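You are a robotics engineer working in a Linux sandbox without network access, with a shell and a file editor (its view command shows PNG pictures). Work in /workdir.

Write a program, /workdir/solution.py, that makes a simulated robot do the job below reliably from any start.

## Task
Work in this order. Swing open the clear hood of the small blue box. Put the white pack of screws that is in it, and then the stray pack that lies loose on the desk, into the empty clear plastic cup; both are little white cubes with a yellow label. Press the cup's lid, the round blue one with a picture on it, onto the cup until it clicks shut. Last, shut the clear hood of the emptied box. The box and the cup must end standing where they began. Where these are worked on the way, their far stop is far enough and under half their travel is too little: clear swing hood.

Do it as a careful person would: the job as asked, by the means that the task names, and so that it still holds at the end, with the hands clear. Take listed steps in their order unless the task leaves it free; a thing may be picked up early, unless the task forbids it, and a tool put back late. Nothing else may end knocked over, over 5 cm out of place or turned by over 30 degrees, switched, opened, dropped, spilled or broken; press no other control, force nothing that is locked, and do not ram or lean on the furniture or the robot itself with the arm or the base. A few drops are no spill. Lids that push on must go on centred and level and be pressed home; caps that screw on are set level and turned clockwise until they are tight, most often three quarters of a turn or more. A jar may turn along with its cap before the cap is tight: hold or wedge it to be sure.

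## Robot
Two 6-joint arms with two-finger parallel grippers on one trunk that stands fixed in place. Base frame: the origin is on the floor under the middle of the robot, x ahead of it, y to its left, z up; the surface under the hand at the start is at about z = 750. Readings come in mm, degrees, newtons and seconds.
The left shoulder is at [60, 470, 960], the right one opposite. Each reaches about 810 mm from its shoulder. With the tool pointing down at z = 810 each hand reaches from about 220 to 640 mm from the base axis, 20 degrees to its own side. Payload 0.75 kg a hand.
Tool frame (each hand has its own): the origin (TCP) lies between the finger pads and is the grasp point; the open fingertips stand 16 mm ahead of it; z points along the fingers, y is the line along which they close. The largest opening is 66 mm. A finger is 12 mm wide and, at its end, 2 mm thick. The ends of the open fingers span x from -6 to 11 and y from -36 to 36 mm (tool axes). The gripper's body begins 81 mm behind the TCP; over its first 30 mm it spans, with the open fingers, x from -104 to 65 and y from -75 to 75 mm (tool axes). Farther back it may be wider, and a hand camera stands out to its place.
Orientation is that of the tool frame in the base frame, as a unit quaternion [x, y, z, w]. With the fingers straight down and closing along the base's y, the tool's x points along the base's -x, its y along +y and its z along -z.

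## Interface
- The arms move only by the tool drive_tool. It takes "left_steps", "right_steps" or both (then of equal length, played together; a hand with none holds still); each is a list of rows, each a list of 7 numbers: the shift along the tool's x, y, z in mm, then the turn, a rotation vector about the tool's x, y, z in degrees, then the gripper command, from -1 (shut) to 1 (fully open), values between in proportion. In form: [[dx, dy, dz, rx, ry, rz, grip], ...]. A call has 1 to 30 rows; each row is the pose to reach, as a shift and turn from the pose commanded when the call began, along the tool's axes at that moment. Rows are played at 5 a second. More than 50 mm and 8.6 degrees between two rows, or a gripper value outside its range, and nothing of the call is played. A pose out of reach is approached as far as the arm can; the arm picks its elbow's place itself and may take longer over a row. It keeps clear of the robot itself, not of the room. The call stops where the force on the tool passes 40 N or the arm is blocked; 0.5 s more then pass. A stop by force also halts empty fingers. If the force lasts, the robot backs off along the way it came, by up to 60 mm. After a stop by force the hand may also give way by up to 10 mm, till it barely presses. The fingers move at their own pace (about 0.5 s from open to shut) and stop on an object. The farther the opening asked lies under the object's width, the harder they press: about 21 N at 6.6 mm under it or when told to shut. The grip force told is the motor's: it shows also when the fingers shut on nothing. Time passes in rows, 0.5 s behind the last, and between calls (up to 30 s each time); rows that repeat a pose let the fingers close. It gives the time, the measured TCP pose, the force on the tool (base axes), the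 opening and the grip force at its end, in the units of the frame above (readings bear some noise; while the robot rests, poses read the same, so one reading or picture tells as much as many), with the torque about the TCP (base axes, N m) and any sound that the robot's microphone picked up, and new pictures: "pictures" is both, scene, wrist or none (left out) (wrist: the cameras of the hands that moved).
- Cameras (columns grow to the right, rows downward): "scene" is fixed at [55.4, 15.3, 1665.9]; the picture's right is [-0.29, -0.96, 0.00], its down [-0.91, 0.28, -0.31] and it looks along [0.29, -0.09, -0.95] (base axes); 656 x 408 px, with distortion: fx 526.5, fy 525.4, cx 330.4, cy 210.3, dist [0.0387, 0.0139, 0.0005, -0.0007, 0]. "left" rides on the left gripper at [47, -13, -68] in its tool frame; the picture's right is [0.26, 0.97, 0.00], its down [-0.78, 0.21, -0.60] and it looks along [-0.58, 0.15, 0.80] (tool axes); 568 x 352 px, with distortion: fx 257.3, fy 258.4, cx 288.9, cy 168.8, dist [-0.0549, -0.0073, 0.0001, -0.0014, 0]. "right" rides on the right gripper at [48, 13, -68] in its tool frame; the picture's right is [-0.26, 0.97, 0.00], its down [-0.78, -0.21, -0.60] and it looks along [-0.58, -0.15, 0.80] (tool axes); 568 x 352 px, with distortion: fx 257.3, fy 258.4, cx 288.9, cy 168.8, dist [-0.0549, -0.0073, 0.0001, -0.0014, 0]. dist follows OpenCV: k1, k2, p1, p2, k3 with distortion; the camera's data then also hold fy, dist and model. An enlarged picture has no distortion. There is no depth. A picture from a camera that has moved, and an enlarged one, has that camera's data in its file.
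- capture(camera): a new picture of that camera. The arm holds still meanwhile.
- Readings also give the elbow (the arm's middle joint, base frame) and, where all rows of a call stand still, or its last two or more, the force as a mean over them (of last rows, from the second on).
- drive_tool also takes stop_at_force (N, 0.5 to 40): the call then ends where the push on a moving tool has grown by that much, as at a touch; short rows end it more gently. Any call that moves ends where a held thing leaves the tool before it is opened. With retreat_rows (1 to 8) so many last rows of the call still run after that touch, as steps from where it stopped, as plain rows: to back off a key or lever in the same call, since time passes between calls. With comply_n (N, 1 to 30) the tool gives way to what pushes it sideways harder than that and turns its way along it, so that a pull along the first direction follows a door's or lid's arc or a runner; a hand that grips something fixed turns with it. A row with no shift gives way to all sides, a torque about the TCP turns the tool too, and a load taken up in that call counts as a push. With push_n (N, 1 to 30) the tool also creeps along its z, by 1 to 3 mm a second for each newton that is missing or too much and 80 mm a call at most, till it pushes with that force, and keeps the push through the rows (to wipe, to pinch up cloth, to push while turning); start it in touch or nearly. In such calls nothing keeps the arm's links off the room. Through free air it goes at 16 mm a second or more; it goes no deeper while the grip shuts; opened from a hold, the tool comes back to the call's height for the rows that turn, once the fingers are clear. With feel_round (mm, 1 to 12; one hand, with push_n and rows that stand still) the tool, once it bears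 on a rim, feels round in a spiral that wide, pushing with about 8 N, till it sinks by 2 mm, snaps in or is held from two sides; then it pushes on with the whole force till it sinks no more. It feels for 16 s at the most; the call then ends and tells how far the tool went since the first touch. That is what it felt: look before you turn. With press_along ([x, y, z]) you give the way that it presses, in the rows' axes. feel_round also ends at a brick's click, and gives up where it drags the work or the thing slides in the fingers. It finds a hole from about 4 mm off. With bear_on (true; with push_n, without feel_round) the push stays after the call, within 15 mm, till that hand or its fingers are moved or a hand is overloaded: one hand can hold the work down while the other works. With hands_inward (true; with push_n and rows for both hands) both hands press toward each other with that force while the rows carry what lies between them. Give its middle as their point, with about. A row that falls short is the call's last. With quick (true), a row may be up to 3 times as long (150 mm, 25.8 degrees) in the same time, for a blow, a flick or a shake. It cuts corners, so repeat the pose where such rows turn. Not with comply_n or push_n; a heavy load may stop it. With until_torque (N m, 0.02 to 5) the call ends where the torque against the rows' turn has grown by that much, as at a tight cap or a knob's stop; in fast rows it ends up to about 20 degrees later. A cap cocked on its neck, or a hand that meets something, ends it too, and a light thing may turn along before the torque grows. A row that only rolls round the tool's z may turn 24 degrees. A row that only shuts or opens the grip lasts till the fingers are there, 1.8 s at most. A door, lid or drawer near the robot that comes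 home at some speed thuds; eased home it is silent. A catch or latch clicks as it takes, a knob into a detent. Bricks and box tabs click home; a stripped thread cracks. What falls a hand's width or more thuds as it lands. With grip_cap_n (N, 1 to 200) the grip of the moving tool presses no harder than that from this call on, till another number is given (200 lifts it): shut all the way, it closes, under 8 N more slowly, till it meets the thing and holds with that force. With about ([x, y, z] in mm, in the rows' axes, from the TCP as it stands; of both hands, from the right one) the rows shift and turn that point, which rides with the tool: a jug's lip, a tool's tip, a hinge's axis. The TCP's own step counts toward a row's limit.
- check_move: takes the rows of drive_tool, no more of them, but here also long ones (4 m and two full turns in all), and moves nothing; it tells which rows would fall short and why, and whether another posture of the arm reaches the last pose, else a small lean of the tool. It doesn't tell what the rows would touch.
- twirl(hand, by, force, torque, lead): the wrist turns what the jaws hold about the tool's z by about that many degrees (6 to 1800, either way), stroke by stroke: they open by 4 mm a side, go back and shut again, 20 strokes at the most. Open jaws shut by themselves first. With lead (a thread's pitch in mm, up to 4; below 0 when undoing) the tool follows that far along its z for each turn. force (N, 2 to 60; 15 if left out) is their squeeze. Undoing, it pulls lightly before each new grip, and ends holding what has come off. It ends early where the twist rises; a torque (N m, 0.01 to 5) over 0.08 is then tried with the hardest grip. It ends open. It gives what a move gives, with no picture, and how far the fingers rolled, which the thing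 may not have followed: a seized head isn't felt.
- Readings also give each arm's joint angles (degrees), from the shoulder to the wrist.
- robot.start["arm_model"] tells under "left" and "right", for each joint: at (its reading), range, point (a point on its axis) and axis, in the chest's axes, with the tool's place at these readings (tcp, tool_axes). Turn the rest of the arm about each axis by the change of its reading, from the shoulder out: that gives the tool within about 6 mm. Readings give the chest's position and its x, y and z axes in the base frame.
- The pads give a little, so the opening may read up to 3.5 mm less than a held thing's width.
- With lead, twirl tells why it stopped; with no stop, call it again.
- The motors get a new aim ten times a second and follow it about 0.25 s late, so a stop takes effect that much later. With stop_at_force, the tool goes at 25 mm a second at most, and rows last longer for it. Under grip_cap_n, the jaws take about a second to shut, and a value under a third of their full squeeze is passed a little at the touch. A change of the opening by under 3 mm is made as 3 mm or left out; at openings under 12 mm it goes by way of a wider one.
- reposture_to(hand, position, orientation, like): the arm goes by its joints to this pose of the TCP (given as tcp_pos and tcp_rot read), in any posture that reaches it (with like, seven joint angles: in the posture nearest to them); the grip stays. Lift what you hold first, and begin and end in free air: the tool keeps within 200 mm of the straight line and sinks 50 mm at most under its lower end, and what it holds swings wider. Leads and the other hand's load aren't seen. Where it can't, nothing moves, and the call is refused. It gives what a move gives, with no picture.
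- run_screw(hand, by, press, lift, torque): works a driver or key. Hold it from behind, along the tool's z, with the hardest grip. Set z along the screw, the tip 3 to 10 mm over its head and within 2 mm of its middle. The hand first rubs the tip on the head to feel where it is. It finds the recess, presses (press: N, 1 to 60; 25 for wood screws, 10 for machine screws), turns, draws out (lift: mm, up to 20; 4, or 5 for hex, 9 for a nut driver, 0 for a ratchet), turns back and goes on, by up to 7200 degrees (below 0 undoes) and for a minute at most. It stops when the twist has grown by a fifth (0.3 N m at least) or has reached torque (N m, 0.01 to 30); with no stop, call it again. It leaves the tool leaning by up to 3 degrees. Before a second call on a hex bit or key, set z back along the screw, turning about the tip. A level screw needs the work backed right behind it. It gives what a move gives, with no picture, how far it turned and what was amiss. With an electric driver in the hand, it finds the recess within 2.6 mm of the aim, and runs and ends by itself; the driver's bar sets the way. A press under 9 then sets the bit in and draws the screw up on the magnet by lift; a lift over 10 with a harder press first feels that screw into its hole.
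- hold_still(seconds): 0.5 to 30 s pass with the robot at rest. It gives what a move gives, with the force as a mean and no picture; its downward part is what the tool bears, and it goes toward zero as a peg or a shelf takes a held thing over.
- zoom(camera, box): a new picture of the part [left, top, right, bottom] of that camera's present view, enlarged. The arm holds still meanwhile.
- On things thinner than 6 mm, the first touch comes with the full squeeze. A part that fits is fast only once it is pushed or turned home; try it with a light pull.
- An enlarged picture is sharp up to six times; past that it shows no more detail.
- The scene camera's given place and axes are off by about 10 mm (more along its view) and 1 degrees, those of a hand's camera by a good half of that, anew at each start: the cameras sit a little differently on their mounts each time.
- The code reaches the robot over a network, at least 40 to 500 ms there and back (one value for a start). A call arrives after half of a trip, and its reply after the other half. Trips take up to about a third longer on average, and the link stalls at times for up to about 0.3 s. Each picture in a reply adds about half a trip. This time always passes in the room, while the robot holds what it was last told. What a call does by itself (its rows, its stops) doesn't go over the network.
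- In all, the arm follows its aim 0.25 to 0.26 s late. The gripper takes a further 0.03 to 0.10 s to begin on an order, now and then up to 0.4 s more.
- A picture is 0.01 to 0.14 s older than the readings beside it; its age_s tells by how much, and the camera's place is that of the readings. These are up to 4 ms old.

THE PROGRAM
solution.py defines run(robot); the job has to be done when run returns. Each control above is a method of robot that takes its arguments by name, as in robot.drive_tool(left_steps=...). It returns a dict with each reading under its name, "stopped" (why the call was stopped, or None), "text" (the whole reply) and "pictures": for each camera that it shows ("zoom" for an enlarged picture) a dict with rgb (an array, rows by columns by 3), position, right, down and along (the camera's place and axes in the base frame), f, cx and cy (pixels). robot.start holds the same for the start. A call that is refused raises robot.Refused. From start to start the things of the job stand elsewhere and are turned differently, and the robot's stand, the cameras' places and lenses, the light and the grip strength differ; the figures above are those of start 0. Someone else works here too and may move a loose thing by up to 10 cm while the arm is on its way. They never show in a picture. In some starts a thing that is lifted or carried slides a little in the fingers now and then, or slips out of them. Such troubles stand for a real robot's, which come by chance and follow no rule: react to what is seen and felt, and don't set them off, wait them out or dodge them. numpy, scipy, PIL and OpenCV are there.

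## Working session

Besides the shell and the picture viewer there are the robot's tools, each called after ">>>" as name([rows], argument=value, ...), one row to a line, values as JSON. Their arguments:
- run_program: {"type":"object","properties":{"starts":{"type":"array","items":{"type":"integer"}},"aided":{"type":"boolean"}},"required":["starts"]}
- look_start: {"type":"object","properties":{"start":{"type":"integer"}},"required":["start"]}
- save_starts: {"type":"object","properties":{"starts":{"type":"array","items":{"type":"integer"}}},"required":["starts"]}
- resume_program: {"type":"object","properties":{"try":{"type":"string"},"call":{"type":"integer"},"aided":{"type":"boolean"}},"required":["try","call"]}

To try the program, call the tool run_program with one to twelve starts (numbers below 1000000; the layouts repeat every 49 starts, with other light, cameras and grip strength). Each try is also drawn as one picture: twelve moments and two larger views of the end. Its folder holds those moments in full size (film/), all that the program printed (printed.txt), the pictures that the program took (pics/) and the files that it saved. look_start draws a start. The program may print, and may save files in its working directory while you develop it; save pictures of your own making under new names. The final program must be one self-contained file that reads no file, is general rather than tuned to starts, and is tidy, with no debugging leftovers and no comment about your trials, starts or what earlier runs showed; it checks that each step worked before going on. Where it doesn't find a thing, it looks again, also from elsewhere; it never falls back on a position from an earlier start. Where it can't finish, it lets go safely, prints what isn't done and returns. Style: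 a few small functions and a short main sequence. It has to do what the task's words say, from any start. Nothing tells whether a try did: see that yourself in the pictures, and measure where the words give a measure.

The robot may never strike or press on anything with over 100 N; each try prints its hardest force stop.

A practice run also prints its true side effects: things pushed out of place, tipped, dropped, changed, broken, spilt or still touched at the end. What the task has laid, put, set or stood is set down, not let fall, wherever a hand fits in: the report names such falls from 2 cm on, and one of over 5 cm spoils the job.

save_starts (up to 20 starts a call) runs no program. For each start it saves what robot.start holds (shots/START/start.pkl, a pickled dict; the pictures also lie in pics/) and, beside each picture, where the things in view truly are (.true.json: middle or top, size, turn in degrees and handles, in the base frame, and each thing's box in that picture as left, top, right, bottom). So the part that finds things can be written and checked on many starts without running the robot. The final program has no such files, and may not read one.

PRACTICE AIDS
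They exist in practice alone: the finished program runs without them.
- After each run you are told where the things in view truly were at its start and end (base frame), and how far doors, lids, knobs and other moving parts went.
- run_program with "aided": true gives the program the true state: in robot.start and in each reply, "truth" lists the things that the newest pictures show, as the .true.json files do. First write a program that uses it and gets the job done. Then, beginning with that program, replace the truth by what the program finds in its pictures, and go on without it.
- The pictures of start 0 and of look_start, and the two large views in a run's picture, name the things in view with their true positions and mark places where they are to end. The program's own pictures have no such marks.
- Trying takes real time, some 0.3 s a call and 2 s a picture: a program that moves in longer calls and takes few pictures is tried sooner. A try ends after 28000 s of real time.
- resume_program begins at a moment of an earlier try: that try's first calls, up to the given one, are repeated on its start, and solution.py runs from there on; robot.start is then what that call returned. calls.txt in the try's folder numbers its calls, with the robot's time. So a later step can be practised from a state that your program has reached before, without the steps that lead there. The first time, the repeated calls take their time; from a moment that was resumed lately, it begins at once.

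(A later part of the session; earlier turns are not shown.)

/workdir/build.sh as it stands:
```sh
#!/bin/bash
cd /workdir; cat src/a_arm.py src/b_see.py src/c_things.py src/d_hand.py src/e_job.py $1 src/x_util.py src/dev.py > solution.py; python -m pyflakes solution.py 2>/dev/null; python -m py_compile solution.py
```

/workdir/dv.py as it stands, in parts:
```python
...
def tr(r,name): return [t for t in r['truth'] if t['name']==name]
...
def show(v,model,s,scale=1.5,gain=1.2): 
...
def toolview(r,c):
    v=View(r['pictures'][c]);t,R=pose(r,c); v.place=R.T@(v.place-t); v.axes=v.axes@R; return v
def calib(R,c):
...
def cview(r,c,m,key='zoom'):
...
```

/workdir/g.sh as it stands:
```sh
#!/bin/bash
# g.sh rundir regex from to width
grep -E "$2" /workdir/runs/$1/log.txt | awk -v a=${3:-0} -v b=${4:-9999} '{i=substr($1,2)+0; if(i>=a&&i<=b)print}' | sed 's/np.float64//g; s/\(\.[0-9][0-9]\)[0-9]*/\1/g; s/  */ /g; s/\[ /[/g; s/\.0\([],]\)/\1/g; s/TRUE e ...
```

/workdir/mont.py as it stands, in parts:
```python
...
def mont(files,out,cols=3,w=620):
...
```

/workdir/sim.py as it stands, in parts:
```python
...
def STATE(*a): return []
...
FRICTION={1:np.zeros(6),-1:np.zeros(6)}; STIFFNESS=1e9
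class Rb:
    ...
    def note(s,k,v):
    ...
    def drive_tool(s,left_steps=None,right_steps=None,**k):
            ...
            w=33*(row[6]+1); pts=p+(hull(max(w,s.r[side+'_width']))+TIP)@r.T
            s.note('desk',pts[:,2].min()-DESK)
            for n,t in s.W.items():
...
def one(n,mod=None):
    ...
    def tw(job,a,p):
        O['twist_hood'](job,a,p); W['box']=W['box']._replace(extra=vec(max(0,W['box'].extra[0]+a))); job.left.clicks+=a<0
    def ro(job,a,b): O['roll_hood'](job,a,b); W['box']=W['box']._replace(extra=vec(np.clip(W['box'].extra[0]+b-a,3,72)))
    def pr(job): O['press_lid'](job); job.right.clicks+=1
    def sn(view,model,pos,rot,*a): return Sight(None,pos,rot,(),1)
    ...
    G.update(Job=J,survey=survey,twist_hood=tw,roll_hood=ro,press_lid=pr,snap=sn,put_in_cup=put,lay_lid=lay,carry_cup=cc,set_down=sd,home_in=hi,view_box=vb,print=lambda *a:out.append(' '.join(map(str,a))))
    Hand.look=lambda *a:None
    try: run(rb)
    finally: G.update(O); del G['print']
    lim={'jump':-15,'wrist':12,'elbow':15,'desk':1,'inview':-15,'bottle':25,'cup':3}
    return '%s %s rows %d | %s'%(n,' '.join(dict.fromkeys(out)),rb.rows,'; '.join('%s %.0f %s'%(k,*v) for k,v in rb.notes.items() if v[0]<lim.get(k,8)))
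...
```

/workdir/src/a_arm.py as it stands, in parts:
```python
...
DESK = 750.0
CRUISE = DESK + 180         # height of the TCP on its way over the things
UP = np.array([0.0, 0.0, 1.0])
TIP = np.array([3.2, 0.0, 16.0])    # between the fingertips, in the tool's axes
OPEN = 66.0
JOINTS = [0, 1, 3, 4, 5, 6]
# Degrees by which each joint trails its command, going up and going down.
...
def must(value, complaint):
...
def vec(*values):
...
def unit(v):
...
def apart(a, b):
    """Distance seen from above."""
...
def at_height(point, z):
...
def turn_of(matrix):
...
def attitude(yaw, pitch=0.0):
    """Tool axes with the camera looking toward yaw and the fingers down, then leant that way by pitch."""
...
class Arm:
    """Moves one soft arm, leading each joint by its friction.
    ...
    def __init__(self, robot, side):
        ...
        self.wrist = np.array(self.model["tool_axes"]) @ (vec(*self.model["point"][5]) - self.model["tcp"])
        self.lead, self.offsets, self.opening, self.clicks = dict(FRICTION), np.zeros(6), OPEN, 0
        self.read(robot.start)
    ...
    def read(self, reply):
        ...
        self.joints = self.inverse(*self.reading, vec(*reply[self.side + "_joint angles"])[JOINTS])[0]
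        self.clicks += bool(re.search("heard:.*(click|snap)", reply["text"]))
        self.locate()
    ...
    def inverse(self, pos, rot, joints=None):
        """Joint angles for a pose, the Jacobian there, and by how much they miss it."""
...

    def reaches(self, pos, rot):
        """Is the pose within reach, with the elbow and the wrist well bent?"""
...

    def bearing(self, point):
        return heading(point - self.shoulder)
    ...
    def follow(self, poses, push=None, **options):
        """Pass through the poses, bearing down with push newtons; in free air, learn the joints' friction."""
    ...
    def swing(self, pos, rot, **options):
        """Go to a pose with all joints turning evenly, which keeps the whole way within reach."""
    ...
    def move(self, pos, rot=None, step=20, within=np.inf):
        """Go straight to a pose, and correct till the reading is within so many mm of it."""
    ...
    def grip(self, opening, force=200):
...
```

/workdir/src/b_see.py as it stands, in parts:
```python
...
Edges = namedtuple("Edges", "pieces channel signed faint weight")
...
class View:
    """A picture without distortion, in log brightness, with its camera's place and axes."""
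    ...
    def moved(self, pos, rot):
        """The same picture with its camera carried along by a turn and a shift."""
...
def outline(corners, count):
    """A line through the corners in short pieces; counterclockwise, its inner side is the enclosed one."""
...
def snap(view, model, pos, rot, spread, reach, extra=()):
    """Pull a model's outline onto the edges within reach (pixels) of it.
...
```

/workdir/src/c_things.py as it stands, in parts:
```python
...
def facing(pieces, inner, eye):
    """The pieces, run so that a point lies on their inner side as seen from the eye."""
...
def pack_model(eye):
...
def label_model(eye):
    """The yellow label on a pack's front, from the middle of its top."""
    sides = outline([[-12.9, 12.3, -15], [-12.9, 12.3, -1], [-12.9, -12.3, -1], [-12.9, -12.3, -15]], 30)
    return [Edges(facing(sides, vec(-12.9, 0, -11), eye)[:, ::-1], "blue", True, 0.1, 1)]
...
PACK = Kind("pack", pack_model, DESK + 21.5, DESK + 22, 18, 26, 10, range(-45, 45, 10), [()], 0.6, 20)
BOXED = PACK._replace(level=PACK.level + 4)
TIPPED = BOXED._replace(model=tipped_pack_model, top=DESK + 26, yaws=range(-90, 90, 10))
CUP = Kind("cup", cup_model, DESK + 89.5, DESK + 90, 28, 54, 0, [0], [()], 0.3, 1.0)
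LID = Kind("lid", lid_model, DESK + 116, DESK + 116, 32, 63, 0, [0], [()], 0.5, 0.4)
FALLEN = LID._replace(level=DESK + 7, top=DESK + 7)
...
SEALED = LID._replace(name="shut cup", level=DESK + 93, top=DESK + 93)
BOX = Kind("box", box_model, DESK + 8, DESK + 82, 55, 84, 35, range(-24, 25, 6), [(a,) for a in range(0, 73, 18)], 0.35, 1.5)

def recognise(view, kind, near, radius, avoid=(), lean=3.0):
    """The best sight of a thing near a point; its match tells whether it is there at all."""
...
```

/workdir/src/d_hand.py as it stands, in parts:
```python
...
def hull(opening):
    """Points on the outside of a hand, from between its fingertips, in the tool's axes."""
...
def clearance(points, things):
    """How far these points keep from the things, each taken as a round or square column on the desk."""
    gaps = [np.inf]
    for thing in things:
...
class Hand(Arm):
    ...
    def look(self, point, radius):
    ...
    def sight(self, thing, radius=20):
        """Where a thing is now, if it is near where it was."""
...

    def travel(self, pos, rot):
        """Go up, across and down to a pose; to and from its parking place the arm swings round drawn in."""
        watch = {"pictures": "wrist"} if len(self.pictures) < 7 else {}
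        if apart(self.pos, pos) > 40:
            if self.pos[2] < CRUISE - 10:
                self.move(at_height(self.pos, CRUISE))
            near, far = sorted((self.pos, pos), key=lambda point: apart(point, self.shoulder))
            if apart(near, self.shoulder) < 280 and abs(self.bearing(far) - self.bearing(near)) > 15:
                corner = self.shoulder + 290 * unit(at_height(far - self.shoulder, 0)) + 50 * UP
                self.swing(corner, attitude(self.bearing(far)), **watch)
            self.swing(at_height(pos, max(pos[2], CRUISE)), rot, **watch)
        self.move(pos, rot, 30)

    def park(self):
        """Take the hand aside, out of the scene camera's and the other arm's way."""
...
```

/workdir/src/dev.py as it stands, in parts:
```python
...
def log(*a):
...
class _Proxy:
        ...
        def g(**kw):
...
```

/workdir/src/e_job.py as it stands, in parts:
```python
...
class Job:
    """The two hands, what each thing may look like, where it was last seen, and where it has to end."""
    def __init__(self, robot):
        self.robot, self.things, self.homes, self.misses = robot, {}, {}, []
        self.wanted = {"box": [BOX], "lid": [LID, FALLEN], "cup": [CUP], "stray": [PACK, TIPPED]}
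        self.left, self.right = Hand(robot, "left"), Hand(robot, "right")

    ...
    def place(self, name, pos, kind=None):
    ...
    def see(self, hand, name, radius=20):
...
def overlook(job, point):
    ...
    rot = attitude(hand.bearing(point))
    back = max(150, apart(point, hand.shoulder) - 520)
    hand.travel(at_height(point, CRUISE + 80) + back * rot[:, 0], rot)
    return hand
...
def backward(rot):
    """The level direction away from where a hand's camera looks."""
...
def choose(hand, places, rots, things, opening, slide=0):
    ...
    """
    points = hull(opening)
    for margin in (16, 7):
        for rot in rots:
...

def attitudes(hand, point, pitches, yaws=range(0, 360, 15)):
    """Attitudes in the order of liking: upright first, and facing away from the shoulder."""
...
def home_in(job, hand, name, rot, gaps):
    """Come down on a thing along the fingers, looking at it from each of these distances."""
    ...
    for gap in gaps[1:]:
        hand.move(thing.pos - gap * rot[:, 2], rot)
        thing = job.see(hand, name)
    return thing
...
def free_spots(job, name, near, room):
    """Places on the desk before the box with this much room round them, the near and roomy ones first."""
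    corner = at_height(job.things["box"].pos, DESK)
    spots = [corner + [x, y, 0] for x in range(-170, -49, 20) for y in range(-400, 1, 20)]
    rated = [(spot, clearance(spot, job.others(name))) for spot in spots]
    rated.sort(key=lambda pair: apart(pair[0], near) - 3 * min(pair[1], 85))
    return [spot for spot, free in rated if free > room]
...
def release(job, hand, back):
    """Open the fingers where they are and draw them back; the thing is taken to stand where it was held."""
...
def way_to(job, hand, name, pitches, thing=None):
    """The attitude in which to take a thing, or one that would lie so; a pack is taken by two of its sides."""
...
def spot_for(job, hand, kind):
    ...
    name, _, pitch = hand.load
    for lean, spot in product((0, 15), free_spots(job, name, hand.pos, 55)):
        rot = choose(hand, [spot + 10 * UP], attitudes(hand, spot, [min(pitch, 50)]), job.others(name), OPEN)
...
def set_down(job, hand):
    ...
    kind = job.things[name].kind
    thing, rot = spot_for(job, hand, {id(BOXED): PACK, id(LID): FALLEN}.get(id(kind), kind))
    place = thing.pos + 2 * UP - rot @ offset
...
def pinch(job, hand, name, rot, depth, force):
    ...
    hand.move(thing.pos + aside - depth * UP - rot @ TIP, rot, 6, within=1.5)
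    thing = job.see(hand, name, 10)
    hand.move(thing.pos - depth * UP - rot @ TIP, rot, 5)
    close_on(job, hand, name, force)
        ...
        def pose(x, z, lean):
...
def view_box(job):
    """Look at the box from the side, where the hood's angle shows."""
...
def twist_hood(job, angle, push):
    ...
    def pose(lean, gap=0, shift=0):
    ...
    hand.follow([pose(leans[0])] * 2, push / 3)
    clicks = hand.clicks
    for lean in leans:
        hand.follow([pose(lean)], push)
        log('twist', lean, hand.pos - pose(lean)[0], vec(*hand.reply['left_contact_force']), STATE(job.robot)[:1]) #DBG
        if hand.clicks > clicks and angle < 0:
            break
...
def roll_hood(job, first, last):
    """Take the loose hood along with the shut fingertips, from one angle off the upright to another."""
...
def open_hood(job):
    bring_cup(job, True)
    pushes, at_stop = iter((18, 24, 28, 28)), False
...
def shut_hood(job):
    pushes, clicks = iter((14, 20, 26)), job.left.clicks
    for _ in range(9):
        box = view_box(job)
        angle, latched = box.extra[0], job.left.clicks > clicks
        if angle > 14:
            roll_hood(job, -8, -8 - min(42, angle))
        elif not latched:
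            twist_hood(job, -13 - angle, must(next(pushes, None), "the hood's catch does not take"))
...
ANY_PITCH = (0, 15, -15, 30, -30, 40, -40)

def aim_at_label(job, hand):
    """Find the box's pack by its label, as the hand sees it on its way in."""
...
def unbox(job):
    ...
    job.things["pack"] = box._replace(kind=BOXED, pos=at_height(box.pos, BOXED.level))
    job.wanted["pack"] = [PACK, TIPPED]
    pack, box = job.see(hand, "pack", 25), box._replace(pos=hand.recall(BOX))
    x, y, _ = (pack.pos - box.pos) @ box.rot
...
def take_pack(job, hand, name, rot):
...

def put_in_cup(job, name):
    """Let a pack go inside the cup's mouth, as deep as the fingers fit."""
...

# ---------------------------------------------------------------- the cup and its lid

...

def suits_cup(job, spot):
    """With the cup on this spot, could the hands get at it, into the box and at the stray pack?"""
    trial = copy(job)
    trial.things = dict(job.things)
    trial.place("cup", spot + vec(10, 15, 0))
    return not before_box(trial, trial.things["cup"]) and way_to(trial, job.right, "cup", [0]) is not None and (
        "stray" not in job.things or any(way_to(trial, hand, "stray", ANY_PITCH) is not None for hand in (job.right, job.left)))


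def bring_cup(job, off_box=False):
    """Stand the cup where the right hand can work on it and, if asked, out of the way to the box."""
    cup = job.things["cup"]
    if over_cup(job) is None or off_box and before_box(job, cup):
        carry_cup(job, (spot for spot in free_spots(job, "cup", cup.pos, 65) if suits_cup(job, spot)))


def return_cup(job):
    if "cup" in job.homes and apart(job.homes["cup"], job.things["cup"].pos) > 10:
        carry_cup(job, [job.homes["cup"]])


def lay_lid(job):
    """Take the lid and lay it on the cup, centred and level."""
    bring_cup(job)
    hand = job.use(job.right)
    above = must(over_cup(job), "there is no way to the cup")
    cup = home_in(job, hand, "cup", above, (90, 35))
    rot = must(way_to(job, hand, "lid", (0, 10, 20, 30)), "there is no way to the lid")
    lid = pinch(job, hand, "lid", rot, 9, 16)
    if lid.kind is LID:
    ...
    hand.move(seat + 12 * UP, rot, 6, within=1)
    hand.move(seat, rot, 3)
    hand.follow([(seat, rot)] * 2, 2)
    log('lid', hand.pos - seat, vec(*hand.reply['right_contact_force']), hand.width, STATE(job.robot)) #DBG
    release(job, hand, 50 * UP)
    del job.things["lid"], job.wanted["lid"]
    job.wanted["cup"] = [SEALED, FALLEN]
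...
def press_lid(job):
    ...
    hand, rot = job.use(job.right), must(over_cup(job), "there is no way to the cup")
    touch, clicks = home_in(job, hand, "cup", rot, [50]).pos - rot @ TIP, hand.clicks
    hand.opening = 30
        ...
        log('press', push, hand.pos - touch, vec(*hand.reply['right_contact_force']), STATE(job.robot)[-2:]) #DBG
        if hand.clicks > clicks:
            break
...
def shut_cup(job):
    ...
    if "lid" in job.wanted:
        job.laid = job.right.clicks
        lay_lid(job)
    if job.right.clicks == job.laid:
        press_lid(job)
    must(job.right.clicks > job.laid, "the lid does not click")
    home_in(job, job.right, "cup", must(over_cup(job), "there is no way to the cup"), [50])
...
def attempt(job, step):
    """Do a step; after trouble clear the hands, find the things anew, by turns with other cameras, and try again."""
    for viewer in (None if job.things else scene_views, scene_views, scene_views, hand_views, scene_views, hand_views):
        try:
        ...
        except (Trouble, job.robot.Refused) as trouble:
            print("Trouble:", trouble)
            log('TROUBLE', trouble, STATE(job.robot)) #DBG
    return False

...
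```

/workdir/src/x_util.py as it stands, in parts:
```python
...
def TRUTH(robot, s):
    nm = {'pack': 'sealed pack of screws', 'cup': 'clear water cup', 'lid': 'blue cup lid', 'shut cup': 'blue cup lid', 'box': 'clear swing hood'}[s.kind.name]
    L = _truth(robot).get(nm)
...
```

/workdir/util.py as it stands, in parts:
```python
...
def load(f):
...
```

```bash
cd /workdir && head -2 runs/022_start0/log.txt | cut -c1-420; python - <<'E'
import re,pickle
R=pickle.load(open('/workdir/runs/022_start0/rec.pkl','rb'))
L=open('/workdir/runs/022_start0/log.txt').read().split('\n')
for l,(n,k,r) in zip(L[-32:-2],[x for x in R if x[0]=='check_move']):
    m=re.findall(r'row (\d+): ([^;]*); short by ([\d.]+)',r['text'])
    print(l.split()[1:5],[(920-8*(int(a)-2),b[-12:],c) for a,b,c in m[:2]])
print(L[-2])
from tab import truth
import numpy as np
print(sorted(truth(s)['stray']['centre'][0] for s in range(49) if s!=5)[:12]); print(sorted(truth(s)['clear water cup']['centre'][0] for s in range(49) if s!=5)[:12])
print([pickle.load(open(f'/workdir/shots/{s}/start.pkl','rb'))['chest position'] for s in (0,1,2,3,4,6,7,8)])
E
```

```text
[1] right swing [ 233.2 -237.6 1010. ] err [-0.3 -1.2  3.1] low 1010.0
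[2] right swing [ 280.  -600.2 1040. ] err [-1.   0.2 -5.2] low 1014.93
['120', '40', '0', '0'] [(840, "robot's body", '7.0')]
['170', '40', '0', '0'] [(840, "robot's body", '6.0')]
['200', '40', '0', '0'] [(776, "robot's body", '9.0')]
['230', '40', '0', '0'] []
['260', '40', '0', '0'] []
['290', '40', '0', '0'] []
['320', '40', '0', '0'] []
['120', '40', '0', '50'] [(840, "robot's body", '8.0')]
['170', '40', '0', '50'] [(840, "robot's body", '5.0')]
['200', '40', '0', '50'] [(824, "robot's body", '4.0')]
['230', '40', '0', '50'] [(816, "robot's body", '11.0')]
['260', '40', '0', '50'] [(816, "robot's body", '11.0')]
['290', '40', '0', '50'] [(760, "robot's body", '10.0')]
['320', '40', '0', '50'] []
['120', '40', '-32', '50'] [(840, "robot's body", '7.0')]
['170', '40', '-32', '50'] [(840, "robot's body", '7.0')]
['200', '40', '-32', '50'] [(832, "robot's body", '6.0')]
['230', '40', '-32', '50'] [(824, "robot's body", '4.0')]
['260', '40', '-32', '50'] [(816, "robot's body", '11.0')]
['290', '40', '-32', '50'] [(760, "robot's body", '5.0')]
['320', '40', '-32', '50'] []
['120', '40', '-70', '50'] [(840, "robot's body", '8.0')]
['170', '40', '-70', '50'] [(920, 'this posture', '44.0')]
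['200', '40', '-70', '50'] [(840, "robot's body", '7.0')]
['230', '40', '-70', '50'] [(920, 'this posture', '8.0')]
['260', '40', '-70', '50'] [(792, "robot's body", '4.0')]
['290', '40', '-70', '50'] []
['320', '40', '-70', '50'] []
['230', '200', '0', '50'] [(824, "robot's body", '5.0')]
['200', '-50', '-60', '30'] [(840, "robot's body", '7.0')]
[36] [-0.0, -0.2, 960.0]
[217.0, 237.0, 241.0, 244.0, 253.0, 254.0, 259.0, 263.0, 281.0, 282.0, 282.0, 282.0]
[224.0, 248.0, 259.0, 266.0, 289.0, 290.0, 293.0, 300.0, 303.0, 306.0, 307.0, 308.0]
[[-0.0, -0.2, 960.0], [0.0, -0.0, 959.9], [-0.2, -0.0, 960.0], [-0.2, -0.0, 959.9], [0.1, -0.0, 959.9], [-0.0, -0.0, 959.8], [-0.2, -0.0, 960.0], [-0.0, -0.1, 960.1]]
```

```bash
cd /workdir; python - <<'E'
from dv import *
import re
np.set_printoptions(precision=1,suppress=True,linewidth=200)
def both(eye,hw,top,x):
    sides = outline([[x, hw, -15], [x, hw, top], [x, -hw, top], [x, -hw, -15]], 30)
    return [Edges(facing(sides, vec(-12.9, 0, -11), eye)[:, ::-1], "blue", True, 0.1, 1)]+pack_model(eye)
for run in ('021_start0','021_start24','021_start26','021_start37','020_start2'):
    R=rec(run); m=calib(R,'left')
    l=[l for l in open(f'runs/{run}/log.txt') if 'left sight pack' in l][0]; i=int(l[1:l.index(']')])
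    r=R[i][2]; v=cview(r,'left',m); t,o=pose(r,'left')
    tp=min(tr(r,'sealed pack of screws'),key=lambda a:apart(a['centre'],t))['centre']
    s=recognise(v,BOXED,tp,25)
    s2=snap(v,both,s.pos,s.rot,[3,3,3,3,3,3,2,2,.01],8,(12.3,-1.5,-13))
    print(run,s2.extra,s2.pos-s.pos,round(s2.match,2))
E
```

```text
021_start0 [ 11.7   0.1 -13. ] [-0.   0.1  0. ] 1.66
021_start24 [ 11.7   0.2 -13. ] [ 0.5  0.3 -0.4] 1.62
021_start26 [ 11.8   0.1 -13. ] [-0.5  0.1  0.4] 1.66
021_start37 [ 11.8   0.2 -13. ] [-0.3  0.1  0.2] 1.66
020_start2 [ 11.6   0.2 -13. ] [ 1.1  0.5 -1.2] 1.6
```

```bash
cd /workdir && python - <<'E'
from dv import *
import re
np.set_printoptions(precision=1,suppress=True,linewidth=200)
def lab(eye):
    sides = outline([[-13, 11.7, -15], [-13, 11.7, 0], [-13, -11.7, 0], [-13, -11.7, -15]], 30)
    return [Edges(facing(sides, vec(-12.9, 0, -11), eye)[:, ::-1], "blue", True, 0.1, 1)]
ims=[]
for run in ('021_start0','021_start24','021_start26','021_start37'):
    R=rec(run); m=calib(R,'left'); L=open(f'runs/{run}/log.txt').read().split('\n')
    k=[j for j,l in enumerate(L) if 'label' in l][0]
    off=np.array([float(x) for x in re.search(r'off \[(.*?)\]',[l for l in L[:k] if '->' in l and 'off' in l][-1])[1].split()])
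    class Rb: start=R[0][2]
    a=Arm(Rb,'left'); a.offsets=off
    for l in (L[k],[l for l in L if 'LOOK' in l][0]):
        i=int(l[1:l.index(']')]); r=R[i][2]; a.read({**r,'text':''}); t,o=a.reading
        v=View(r['pictures']['zoom']).moved(-o.T@t,o.T).moved(-m.rot.T@m.pos,m.rot.T).moved(a.pos,a.rot)
        tp=vec(*min(tr(r,'sealed pack of screws'),key=lambda a:apart(a['centre'],t))['centre'])+10.5*UP
        s=max((snap(v,lab,tp+vec(0,y,z),np.eye(3),[5,6,4,3,3,6],14) for y in (-10,-5,0,5,10) for z in (-4,0,4)),key=lambda s:s.match)
        print(run,i,'label-true',s.pos-tp,'label-tip',s.pos-a.pos-a.rot@[0,0,16],turn_of(s.rot),round(s.match,2),'m',turn_of(m.rot))
    ims.append(show(v,lab,s,1))
mont(ims,'v/a.png',2,600)
E
```

```text
021_start0 100 label-true [ 0.2  2.2 -2. ] label-tip [ 27.   -0.8 -12.2] [-0.1 -0.8 -0.4] 0.79 m [-0.1  0.1  0.5]
021_start0 106 label-true [ 0.4  2.4 -2.1] label-tip [-2.8  1.  11.3] [-0.4 -0.8 -1.8] 0.77 m [-0.1  0.1  0.5]
021_start24 131 label-true [-10.2 -12.8  -2.3] label-tip [ 32.    2.3 -11.1] [ 0.1 -0.3  1.9] 0.8 m [-0.2  0.2  0.3]
021_start24 134 label-true [ -9.3 -12.1  -2.2] label-tip [-0.1  0.3 10.6] [-0.4 -0.5  3.4] 0.78 m [-0.2  0.2  0.3]
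021_start26 115 label-true [  3.4 -11.5  -7.3] label-tip [ 52.5   2.1 -11.9] [ 0.9 -0.6  0.6] 0.64 m [-0.2  0.1  0.2]
021_start26 119 label-true [ -1.1 -10.3  -3.2] label-tip [15.3  5.2 11.3] [0.3 0.2 1.5] 0.65 m [-0.2  0.1  0.2]
021_start37 85 label-true [-6.3 -6.4 -1.9] label-tip [ 29.3   0.6 -11.5] [-0.4 -0.4  0.4] 0.79 m [0.1 0.1 0.1]
021_start37 89 label-true [-5.4 -5.5 -2.3] label-tip [-3.9  0.3 11.7] [-0.4 -0.7  1.8] 0.77 m [0.1 0.1 0.1]
```

View /workdir/v/a.png

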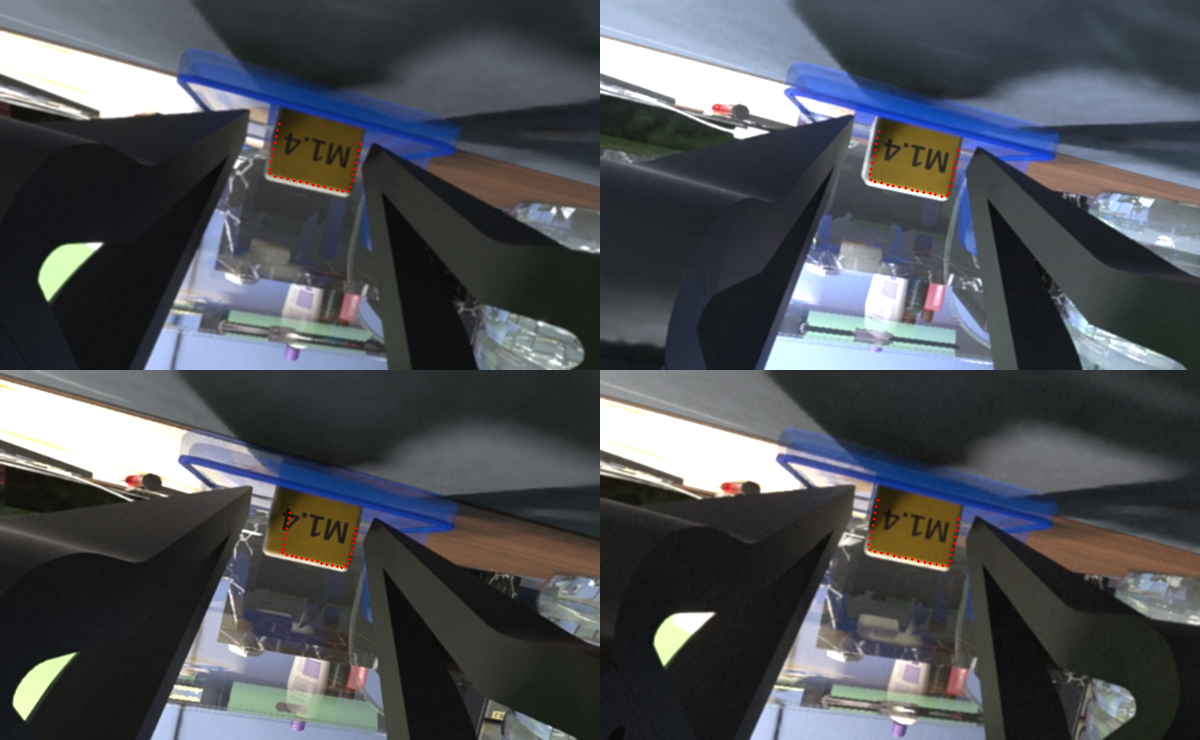

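```bash
cd /workdir && cat > t11.py <<'E'
from dv import *
import re
np.set_printoptions(precision=1,suppress=True,linewidth=200)
ims=[]
for run in sys.argv[1:]:
    R=rec(run); m=calib(R,'right'); L=open(f'runs/{run}/log.txt').read().split('\n')
    class Rb: start=R[0][2]
    a=Arm(Rb,'right')
    for k,l in enumerate(L):
        if 'LOOK' not in l or 'right move' not in L[k-1]: continue
        ln=[l for l in L[:k] if '->' in l and 'off' in l][-1]; g=re.search(r'-> \[(.*?)\] off \[(.*?)\]',ln)
        a.offsets=np.array(g[2].split(),float); cp=np.array(g[1].split(),float)
        i=int(l[1:l.index(']')]); r=R[i][2]; a.read({**r,'text':''}); t,o=a.reading
        v=View(r['pictures']['zoom']).moved(-o.T@t,o.T).moved(-m.rot.T@m.pos,m.rot.T).moved(a.pos,a.rot)
        S=[recognise(v,PACK._replace(level=z),cp,8,lean=8) for z in (792,814)]
        print(run,i,[(round(s.match,2),s.pos-cp) for s in S],[t['centre'][2] for t in tr(r,'sealed pack of screws')])
        ims.append(show(v,pack_model,max(S,key=lambda s:s.match),1))
mont(ims,'v/a.png',3,450)
E
python t11.py 021_start24 021_start26 021_start37
```

```text
021_start24 224 [(np.float64(0.84), array([ -0.4,  -2. , -45. ])), (np.float64(0.67), array([ -4.6,  -0.9, -24.7]))] [784.0, 761.0]
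021_start24 248 [(np.float64(0.44), array([  6.5,  -0.7, -47.3])), (np.float64(0.82), array([ -0.7,  -1.2, -24.1]))] [784.0, 806.0]
021_start26 159 [(np.float64(0.82), array([  0.4,  -1.5, -42.9])), (np.float64(0.55), array([ -0.7,  -3. , -26.4]))] [782.0, 761.0]
021_start26 185 [(np.float64(0.38), array([  3.3,  -4. , -47.6])), (np.float64(0.82), array([  3.7,  -1.4, -26.2]))] [782.0, 804.0]
021_start37 129 [(np.float64(0.84), array([ -1.1,   2.2, -49.1])), (np.float64(0.7), array([ -4.1,   3.5, -27.6]))] [782.0, 761.0]
021_start37 169 [(np.float64(0.43), array([  5.6,  -0.4, -47.3])), (np.float64(0.83), array([ -0.1,   2.1, -26.6]))] [782.0, 804.0]
```

View /workdir/v/a.png

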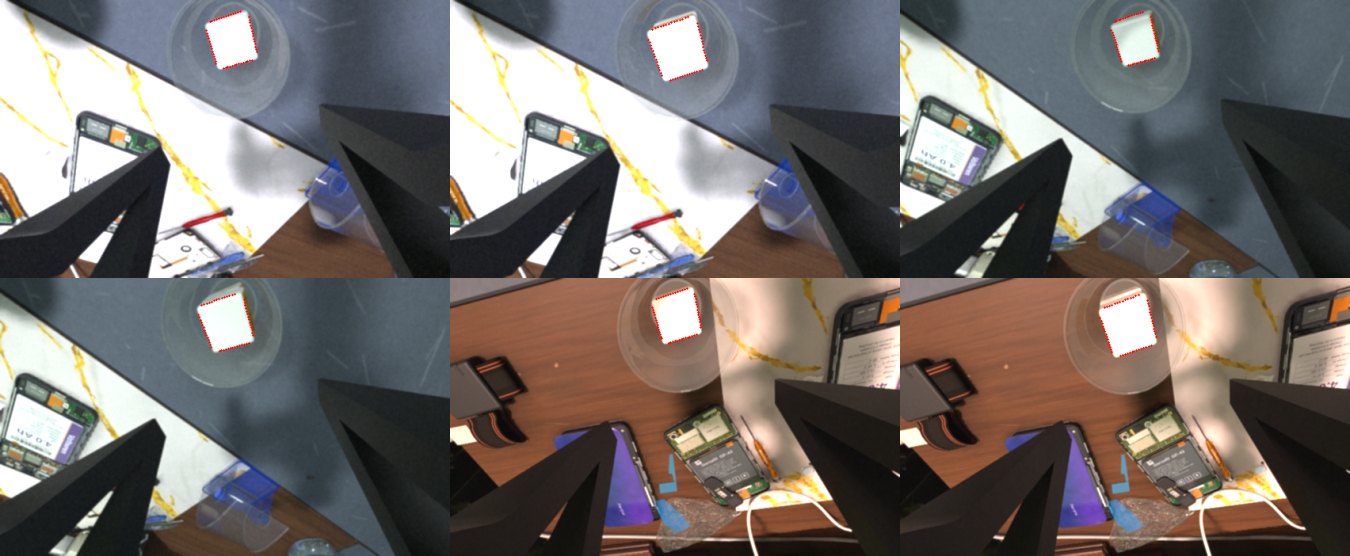

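```bash
cd /workdir && python - <<'E'
p='src/a_arm.py'; s=open(p).read()
a=s.index('    def reaches(self'); b=s.index('    def bearing(self')
s=s[:a]+'''    def reaches(self, pos, rot, span=SPAN[-1]):
        """Is the pose within reach, with the elbow and the wrist well bent?"""
        if np.linalg.norm(pos + rot @ self.wrist - self.shoulder) > span:
            return False
        joints, _, miss = self.inverse(pos, rot)
        return miss < 0.5 and 20 < joints[4] < 118 and abs(joints[5]) < 162

    def drawn_in(self, pos, rot):
        """A place brought toward the shoulder till the arm is at ease; stretched, it reads false forces."""
        arm = pos + rot @ self.wrist - self.shoulder
        excess = np.linalg.norm(arm[:2]) - np.sqrt(SPAN[0] ** 2 - arm[2] ** 2)
        return pos - max(excess, 0) * unit(at_height(arm, 0))

'''+s[b:]
s=s.replace('''JOINTS = [''','''SPAN = (565.0, 585.0)       # from shoulder to wrist: at ease, and at the most
JOINTS = [''')
s=s.replace('''CRUISE =''','''MOUNT = (168.0, 835.0)      # front and top of the stand that the arms are fixed to
CRUISE =''')
open(p,'w').write(s)

p='src/c_things.py'; s=open(p).read()
s=s.replace("[[-12.9, 12.3, -15], [-12.9, 12.3, -1], [-12.9, -12.3, -1], [-12.9, -12.3, -15]]","[[-13, 11.7, -15], [-13, 11.7, -2], [-13, -11.7, -2], [-13, -11.7, -15]]").replace("vec(-12.9, 0, -11)","vec(-13, 0, -11)")
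s=s.replace("range(0, 73, 18)","range(0, 73, 9)")
s=s.replace("TIPPED = ","STACKED = [PACK._replace(level=DESK + 42), PACK._replace(level=DESK + 64)]      # in the tapering cup\nTIPPED = ")
open(p,'w').write(s)

p='src/d_hand.py'; s=open(p).read()
s=s.replace('''    """How far these points keep from the things, each taken as a round or square column on the desk."""
    gaps = [np.inf]''','''    """How far these points keep from the arms' stand and the things, each taken as a round or square column."""
    gaps = [(points[..., ::2] - MOUNT).max(-1).min()]''')
a=s.index('    def travel'); b=s.index('    def park')
s=s[:a]+'''    def travel(self, pos, rot):
        """Go up, across and down to near a pose; to and from its parking place the arm swings round drawn in."""
        watch = {"pictures": "wrist"} if len(self.pictures) < 7 else {}
        if apart(self.pos, pos) > 40:
            if self.pos[2] < CRUISE - 10:
                self.move(self.drawn_in(at_height(self.pos, CRUISE), self.rot))
            near, far = sorted((self.pos, pos), key=lambda point: apart(point, self.shoulder))
            if apart(near, self.shoulder) < 280 and abs(self.bearing(far) - self.bearing(near)) > 15:
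                corner = self.shoulder + 290 * unit(at_height(far - self.shoulder, 0)) + 50 * UP
                self.swing(corner, attitude(self.bearing(far)), **watch)
            self.swing(self.drawn_in(at_height(pos, max(pos[2], CRUISE)), rot), rot, **watch)
        self.move(self.drawn_in(pos, rot), rot, 30)

'''+s[b:]
open(p,'w').write(s)

p='src/e_job.py'; s=open(p).read()
s=s.replace("self.robot, self.things, self.homes, self.misses = robot, {}, {}, []","self.robot, self.things, self.homes, self.misses, self.troubles = robot, {}, {}, [], 0")
s=s.replace('''    back = max(150, apart(point, hand.shoulder) - 520)
    hand.travel(at_height(point, CRUISE + 80) + back * rot[:, 0], rot)''','''    hand.travel(at_height(point, CRUISE + 80) + 150 * backward(rot), rot)''')
a=s.index('    for margin in (16, 7):'); b=s.index('def attitudes')
s=s[:a]+'''    for margin, span in product((16, 7), SPAN):
        for rot in rots:
            spots = [places[0] + slide * backward(rot), *places]
            tcps = [place - rot @ TIP for place in places]
            tcps += [hand.drawn_in(at_height(tcp, CRUISE), rot) for tcp in tcps]
            if all(clearance(spot + points @ rot.T, things) > margin for spot in spots) and all(
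                    hand.reaches(tcp, rot, span + 1) for tcp in tcps):
                return rot
    return None


'''+s[b:]
s=s.replace("        hand.move(thing.pos - gap * rot[:, 2], rot)\n","        hand.move(hand.drawn_in(thing.pos - gap * rot[:, 2], rot), rot)\n")
s=s.replace('''the near and roomy ones first."""''','''the near and roomy ones first.

    After trouble the order is stirred, so that a bad choice is not repeated.
    """''')
s=s.replace("- 3 * min(pair[1], 85))","- 3 * min(pair[1], 85) + np.random.uniform(0, 30 * job.troubles))")
s=s.replace('''            print("Trouble:", trouble)
''','''            print("Trouble:", trouble)
            job.troubles += 1
''').replace('''    for viewer in (None if job.things''','''    job.troubles = 0
    for viewer in (None if job.things''')
s=s.replace("{id(BOXED): PACK, id(LID): FALLEN}.get(id(kind), kind))","PACK if kind is BOXED else FALLEN if kind is LID else kind)")
s=s.replace('''    thing = job.see(hand, name, 10)
''','''    thing = job.things[name] = hand.sight(thing, 10) or thing
''')
s=s.replace('''    pushes, clicks = iter((14, 20, 26)), job.left.clicks
    for _ in range(9):
        box = view_box(job)
        angle, latched = box.extra[0], job.left.clicks > clicks
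        if angle > 14:
            roll_hood(job, -8, -8 - min(42, angle))
        elif not latched:''','''    pushes = iter((14, 20, 26))
    for _ in range(9):
        box = view_box(job)
        angle = box.extra[0]
        if angle > 14:
            job.left.clicked = False
            roll_hood(job, -8, -8 - min(42, angle))
        elif not job.left.clicked:''')
s=s.replace('''    clicks = hand.clicks
    for lean''','''    for lean''').replace("if hand.clicks > clicks and angle < 0:","if hand.clicked and angle < 0:")
s=s.replace("    touch, clicks = home_in(job, hand, \"cup\", rot, [50]).pos - rot @ TIP, hand.clicks","    touch = home_in(job, hand, \"cup\", rot, [50]).pos - rot @ TIP").replace("        if hand.clicks > clicks:","        if hand.clicked:")
s=s.replace('''        job.laid = job.right.clicks
        lay_lid(job)
    if job.right.clicks == job.laid:
        press_lid(job)
    must(job.right.clicks > job.laid, "the lid does not click")''','''        lay_lid(job)
    if not job.right.clicked:
        press_lid(job)
    must(job.right.clicked, "the lid does not click")''')
s=s.replace('''    hand.move(seat, rot, 3)
    hand.follow([(seat, rot)] * 2, 2)
''','''    hand.clicked = False
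    hand.move(seat, rot, 3)
    hand.follow([(seat, rot)] * 2, 7)
    log('probe', hand.pos - seat, vec(*hand.reply['right_contact_force'])) #DBG
    must(hand.pos[2] > seat[2] - 6, "the cup is not under the lid")
    hand.follow([(seat, rot)] * 2, 1)
''')
a=s.index('def put_in_cup'); b=s.index('# ---------------------------------------------------------------- the cup and its lid')
s=s[:a]+'''def shows_in_cup(job, hand, name):
    """Does a look into the cup bear out that this pack lies in it? The second pack covers the first."""
    cup = job.things["cup"]
    view = hand.look(cup.pos - 35 * UP, 45)
    first, second = (recognise(view, kind, cup.pos, 8, lean=8).match for kind in STACKED)
    log('incup', first, second, STATE(job.robot)) #DBG
    return max(first, second) > 0.3 if name == "pack" else first < max(0.75, second + 0.1)


def put_in_cup(job, name):
    """Let a pack go inside the cup's mouth, as deep as the fingers fit."""
    if name not in job.things or apart(job.things[name].pos, job.things["box"].pos) < 35:
        unbox(job)
    bring_cup(job)
    hand = job.right
    if way_to(job, hand, name, ANY_PITCH[:3]) is None:
        move_pack(job, name)
    take_pack(job, hand, name, must(way_to(job, hand, name, ANY_PITCH[:3]), f"there is no way to the {name}"))
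    rot = must(over_cup(job), "there is no way to the cup")
    cup = home_in(job, hand, "cup", rot, (105, 55))
    hand.move(cup.pos + 20 * UP - rot @ TIP, rot, within=1.5)
    _s = recognise(hand.look(cup.pos, 48), CUP, cup.pos, 20); log('lowcup', _s.pos - cup.pos, _s.match) #DBG
    hand.move(cup.pos - 4 * UP - rot @ TIP, rot, 6)
    must(hand.width > 15, f"the {name} has left the fingers")
    hand.load = None
    hand.grip(hand.width + 7)
    hand.move(cup.pos + 30 * UP - rot @ TIP, rot, 8)
    hand.opening = OPEN
    hand.move(hand.drawn_in(cup.pos + 45 * UP + 35 * backward(rot), rot), rot)
    must(shows_in_cup(job, hand, name), f"the {name} is not in the cup")
    del job.things[name], job.wanted[name]


'''+s[b:]
open(p,'w').write(s)
p='src/a_arm.py'; s=open(p).read()
s=s.replace("self.opening, self.clicks = dict(FRICTION), np.zeros(6), OPEN, 0","self.opening, self.clicked = dict(FRICTION), np.zeros(6), OPEN, False").replace("self.clicks += bool(","self.clicked |= bool(")
open(p,'w').write(s)
p='sim.py'; s=open(p).read()
s=s.replace("job.left.clicks+=a<0","job.left.clicked=a<0").replace("job.right.clicks+=1","job.right.clicked=True").replace("Hand.look=lambda *a:None","Hand.look=lambda *a:None; G['shows_in_cup']=lambda *a:True; G['recognise']=lambda v,k,p,*a:S(k,p)").replace("'elbow':15","'elbow':42").replace("s.note('desk'","s.note('mount',clearance(pts,[])); s.note('desk'").replace("'desk':1","'desk':1,'mount':4")
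open(p,'w').write(s)
E
./build.sh; cat > simall.sh <<'E'
#!/bin/bash
cd /workdir; (python sim.py $(seq 0 2 48) > v/s0.txt 2>&1 & python sim.py 1 3 $(seq 7 2 47) > v/s1.txt 2>&1; wait); cat v/s0.txt v/s1.txt | sort -n | sed 's/rows [0-9]* //; s/Done\. //; s/l:pack\[[^]]*\] //; s/\. */ /g' | grep -vE '^[0-9]+ (cup[0-9]+ )*\| $' | cut -c1-250
E
chmod +x simall.sh; ./simall.sh
```

```text
2 cup60 r:stray[-150 -380 ] | jump -18 hi/home_in/travel
3 | elbow 42 put/put_in_cup/take_pack
4 | lid 4 put/put_in_cup
6 | elbow 40 put/put_in_cup/take_pack
11 cup110 cup109 | jump -21 shut_hood/tw/twist_hood; elbow 42 put/put_in_cup/take_pack
14 | elbow 38 open_hood/ro/roll_hood
15 cup97 | jump -21 shut_hood/tw/twist_hood
19 | lid 2 put/put_in_cup
21 | elbow 38 open_hood/ro/roll_hood
22 cup95 cup94 | jump -19 shut_hood/tw/twist_hood; wrist 11 shut_hood/tw/twist_hood
29 r:stray[-130 -400 ] | jump -18 hi/home_in/travel; elbow 26 lay/lay_lid/release
30 | elbow 38 open_hood/ro/roll_hood; lid 2 put/put_in_cup
33 cup57 | jump -26 shut_hood/tw/twist_hood; wrist 7 shut_hood/tw/twist_hood
35 | lid 3 put/put_in_cup
36 cup61 r:stray[-170 -340 ] | jump -16 shut_hood/tw/twist_hood
37 r:stray[-150 -280 ] | lid 2 put/put_in_cup
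38 cup149 Trouble: there is no way to the stray Not done: put the stray pack into the cup, press the lid onto the cup, stand the cup where it began, shut the hood | 
41 cup113 | lid 7 put/put_in_cup/take_pack
44 cup95 | jump -20 shut_hood/tw/twist_hood; wrist 11 shut_hood/tw/twist_hood
46 cup33 l:stray[ -50 -200 ] cup32 | elbow 41 put_in_cup/move_pack/take_pack
48 cup68 cup67 | elbow 39 put/put_in_cup/take_pack; cup -6 take_pack/hi/home_in
```

```bash
cd /workdir && python - <<'E'
p='src/e_job.py'; s=open(p).read()
a=s.index('    for margin, span in product((16, 7), SPAN):'); b=s.index('def attitudes')
s=s[:a]+'''    for margin, span in product((16, 7), SPAN):
        for rot in rots:
            tcps = [place - rot @ TIP for place in places]
            tcps += [hand.drawn_in(over, rot) for tcp in tcps for over in (tcp - 55 * rot[:, 2], at_height(tcp, CRUISE))]
            if all(clearance(tcp + points @ rot.T, things) > margin for tcp in tcps + [tcps[0] + slide * backward(rot)]) and all(
                    hand.reaches(tcp, rot, span + 1) for tcp in tcps):
                return rot
    return None


'''+s[b:]
s=s.replace('''    points = hull(opening)
    for margin, span''','''    points = hull(opening) + TIP
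    for margin, span''')
s=s.replace("cup.pos + 45 * UP + 35 * backward(rot)","cup.pos + 62 * UP + 35 * backward(rot)")
s=s.replace("    release(job, hand, 50 * UP)\n","    release(job, hand, 35 * UP)\n")
open(p,'w').write(s)
E
python - <<'E'
from tab import truth
for s in (38,46,48,29,33,22,44):
    T=truth(s); print(s,T['clear swing hood']['pivot'] if 'clear swing hood' in T else None,'cup',T['clear water cup']['centre'],'stray',T['stray']['centre'],T['stray']['yaw'])
E
python sim.py 38 48 46 29 19 | cut -c1-250
```

```text
38 [522.0, 125.0, 788.0] cup [398.0, 132.0, 795.0] stray [434.0, -133.0, 761.0] 80.0
46 [422.0, 125.0, 788.0] cup [293.0, 18.0, 795.0] stray [369.0, -142.0, 761.0] 100.0
48 [422.0, 125.0, 788.0] cup [224.0, 47.0, 795.0] stray [302.0, -123.0, 761.0] -113.0
29 [522.0, 125.0, 788.0] cup [437.0, -28.0, 795.0] stray [438.0, -252.0, 761.0] -149.0
33 [522.0, 125.0, 788.0] cup [407.0, 31.0, 795.0] stray [317.0, -154.0, 761.0] 102.0
22 [522.0, 75.0, 788.0] cup [410.0, 30.0, 795.0] stray [281.0, -188.0, 761.0] -120.0
44 [522.0, 75.0, 788.0] cup [438.0, 30.0, 795.0] stray [321.0, -161.0, 761.0] 159.0
38 cup149 l:pack[-170. -320.] Trouble: there is no way to the stray Not done: put the stray pack into the cup, press the lid onto the cup, stand the cup where it began, shut the hood rows 1567 | 
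48 cup68 l:pack[ -50. -220.] cup67 Done. rows 1490 | 
46 cup33 l:pack[-170.  -60.] l:stray[ -50. -200.] cup32 Done. rows 1694 | elbow 41 put_in_cup/move_pack/take_pack
29 l:pack[-170. -100.] r:stray[-130. -400.] Done. rows 1415 | elbow 30 lay/lay_lid/release
19 l:pack[-130.  -40.] Done. rows 1308 | 
```

```bash
cd /workdir && python - <<'E'
p='src/e_job.py'; s=open(p).read()
a=s.index('def suits_cup'); b=s.index('def return_cup')
s=s[:a]+'''def suits_cup(job, spot):
    """With the cup on this spot, could the hands get at it, into the full box and at the stray pack?"""
    trial = copy(job)
    trial.things = dict(job.things)
    trial.place("cup", spot)
    if over_cup(trial) is None or in_box(job) and before_box(job, trial.things["cup"]):
        return False
    return "stray" not in job.things or any(way_to(trial, hand, "stray", ANY_PITCH) is not None for hand in (job.right, job.left))


def bring_cup(job):
    """Stand the cup where it suits, with some play, unless it does so where it is."""
    cup, play = job.things["cup"], (vec(6, 10, 0), vec(-8, -4, 0), vec(5, -8, 0))
    if not suits_cup(job, cup.pos):
        carry_cup(job, (spot for spot in free_spots(job, "cup", cup.pos, 65)
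                        if all(suits_cup(job, spot + shift) for shift in play)))


'''+s[b:]
s=s.replace("bring_cup(job, True)","bring_cup(job)")
s=s.replace('''    if name not in job.things or apart(job.things[name].pos, job.things["box"].pos) < 35:
        unbox(job)''','''    if in_box(job):
        unbox(job)''')
s=s.replace('''def aim_at_label''','''def in_box(job):
    """Is the box's pack still in it?"""
    pack = job.things.get("pack")
    return "stray" in job.wanted and not job.emptied if pack is None else apart(pack.pos, job.things["box"].pos) < 35


def aim_at_label''')
# simpler: the pack is known from the start, as lying in the box
s=s.replace('''    pack = job.things.get("pack")
    return "stray" in job.wanted and not job.emptied if pack is None else apart(pack.pos, job.things["box"].pos) < 35
''','''    return job.untouched or "pack" in job.things and apart(job.things["pack"].pos, job.things["box"].pos) < 35
''')
s=s.replace('''    job.wanted["pack"] = [PACK, TIPPED]
''','''    job.wanted["pack"], job.untouched = [PACK, TIPPED], False
''')
s=s.replace('''        self.left, self.right = Hand''','''        self.untouched = True       # the box's pack has not been reached for yet
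        self.left, self.right = Hand''')
open(p,'w').write(s)
E
./build.sh; ./simall.sh; cat > t12.py <<'E'
from sim import *
import sim
rb=Rb(23); job=Job(rb); rng=np.random.default_rng(0)
b=vec(522,75,0); job.things={'box':S(BOX,b,0,[0]),'lid':S(LID,[b[0]+7-49,b[1]-325])}
for x in range(640,190,-30):
    row=''
    for y in range(200,-500,-25):
        p=vec(x,y,760)
        if apart(p,job.things['lid'].pos)<38 or clearance(p,[job.things['box']])<16: row+=' '; continue
        job.things['stray']=S(PACK,p,rng.uniform(-45,45))
        row+='.' if way_to(job,job.right,'stray',ANY_PITCH[:3]) is not None else 'r' if way_to(job,job.right,'stray',ANY_PITCH) is not None else 'l' if way_to(job,job.left,'stray',ANY_PITCH) is not None else 'X'
    print(x,row)
E
python t12.py
```

```text
2 cup60 r:stray[-150 -380 ] | jump -18 hi/home_in/travel
11 cup110 cup109 | jump -21 shut_hood/tw/twist_hood; elbow 42 put/put_in_cup/take_pack
14 | elbow 38 open_hood/ro/roll_hood
15 cup97 | jump -21 shut_hood/tw/twist_hood
20 cup31 | elbow 34 lay/lay_lid/release
21 | elbow 38 open_hood/ro/roll_hood
22 cup95 cup94 | jump -19 shut_hood/tw/twist_hood; wrist 11 shut_hood/tw/twist_hood
24 cup96 | elbow 33 lay/lay_lid/release
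26 cup140 | elbow 36 lay/lay_lid/release
29 r:stray[-130 -400 ] | elbow 30 lay/lay_lid/release
30 | elbow 38 open_hood/ro/roll_hood
33 cup46 | jump -26 shut_hood/tw/twist_hood; wrist 7 shut_hood/tw/twist_hood; elbow 36 lay/lay_lid/release
36 cup61 r:stray[-170 -340 ] | jump -16 shut_hood/tw/twist_hood
37 r:stray[-150 -280 ] | 
38 cup150 r:stray[-130 -240 ] | jump -20 hi/home_in/travel; elbow 21 lay/lay_lid/release
41 cup113 | lid 7 put/put_in_cup/take_pack
44 cup95 | jump -20 shut_hood/tw/twist_hood; wrist 11 shut_hood/tw/twist_hood
46 cup33 l:stray[ -50 -200 ] cup32 | elbow 41 put_in_cup/move_pack/take_pack
640 lllXXXXXXXrrrrrrX...........
610 lllXXXXXXrrrrrrr............
580 llXXXXXXXXrrr...XXr.........
550 lll     Xrr.....XXrr........
520 lll     Xr.....rrXXXrr......
490 lll     r.......r   rr......
460 lllllrX........rX   Xr......
430 lllrrrr.........rrXXr.......
400 lllrrr............rr........
370 lllrr.......................
340 llrr........................
310 lrrr........................
280 lrr.........................
250 rrl.........................
220 lllll.......................
```

```bash
cd /workdir && python - <<'E'
p='src/e_job.py'; s=open(p).read()
s=s.replace('''def suits_cup(job, spot):''','''def suits_cup(job, spot, pitches):''').replace('''    if over_cup(trial) is None or in_box''','''    if way_to(trial, job.right, "cup", pitches) is None or in_box''')
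s=s.replace("if not suits_cup(job, cup.pos):","if not suits_cup(job, cup.pos, (0, 10)):").replace("suits_cup(job, spot + shift)","suits_cup(job, spot + shift, [0])")
s=s.replace('''    above = must(over_cup(job), "there is no way to the cup")
    cup = home_in(job, hand, "cup", above, (90, 35))
    rot = must(way_to(job, hand, "lid", (0, 10, 20, 30)), "there is no way to the lid")
''','''    ways = ([way_to(job, hand, name, [pitch]) for name in ("lid", "cup")] for pitch in (0, 10, 20, 30))
    rot, above = must(next((way for way in ways if way[0] is not None and way[1] is not None), None), "there is no way for the lid")
    cup = home_in(job, hand, "cup", above, (90, 35))
''')
open(p,'w').write(s)
E
./build.sh; ./simall.sh | grep -v "^[0-9]* .*| $"
```

```text
2 cup60 r:stray[-150 -380 ] | jump -18 hi/home_in/travel
3 | elbow 35 lay/lay_lid/release
11 cup110 cup109 | jump -21 shut_hood/tw/twist_hood; elbow 42 put/put_in_cup/take_pack
14 | elbow 38 open_hood/ro/roll_hood
15 cup97 | jump -21 shut_hood/tw/twist_hood
21 | elbow 38 open_hood/ro/roll_hood
22 cup95 cup94 | jump -19 shut_hood/tw/twist_hood; wrist 11 shut_hood/tw/twist_hood
30 | elbow 38 open_hood/ro/roll_hood
33 cup48 | jump -26 shut_hood/tw/twist_hood; wrist 7 shut_hood/tw/twist_hood
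36 cup61 r:stray[-170 -340 ] | jump -16 shut_hood/tw/twist_hood
41 cup113 | lid 7 put/put_in_cup/take_pack
44 cup95 | jump -20 shut_hood/tw/twist_hood; wrist 11 shut_hood/tw/twist_hood
46 cup33 l:stray[ -50 -200 ] cup32 | elbow 41 put_in_cup/move_pack/take_pack
```

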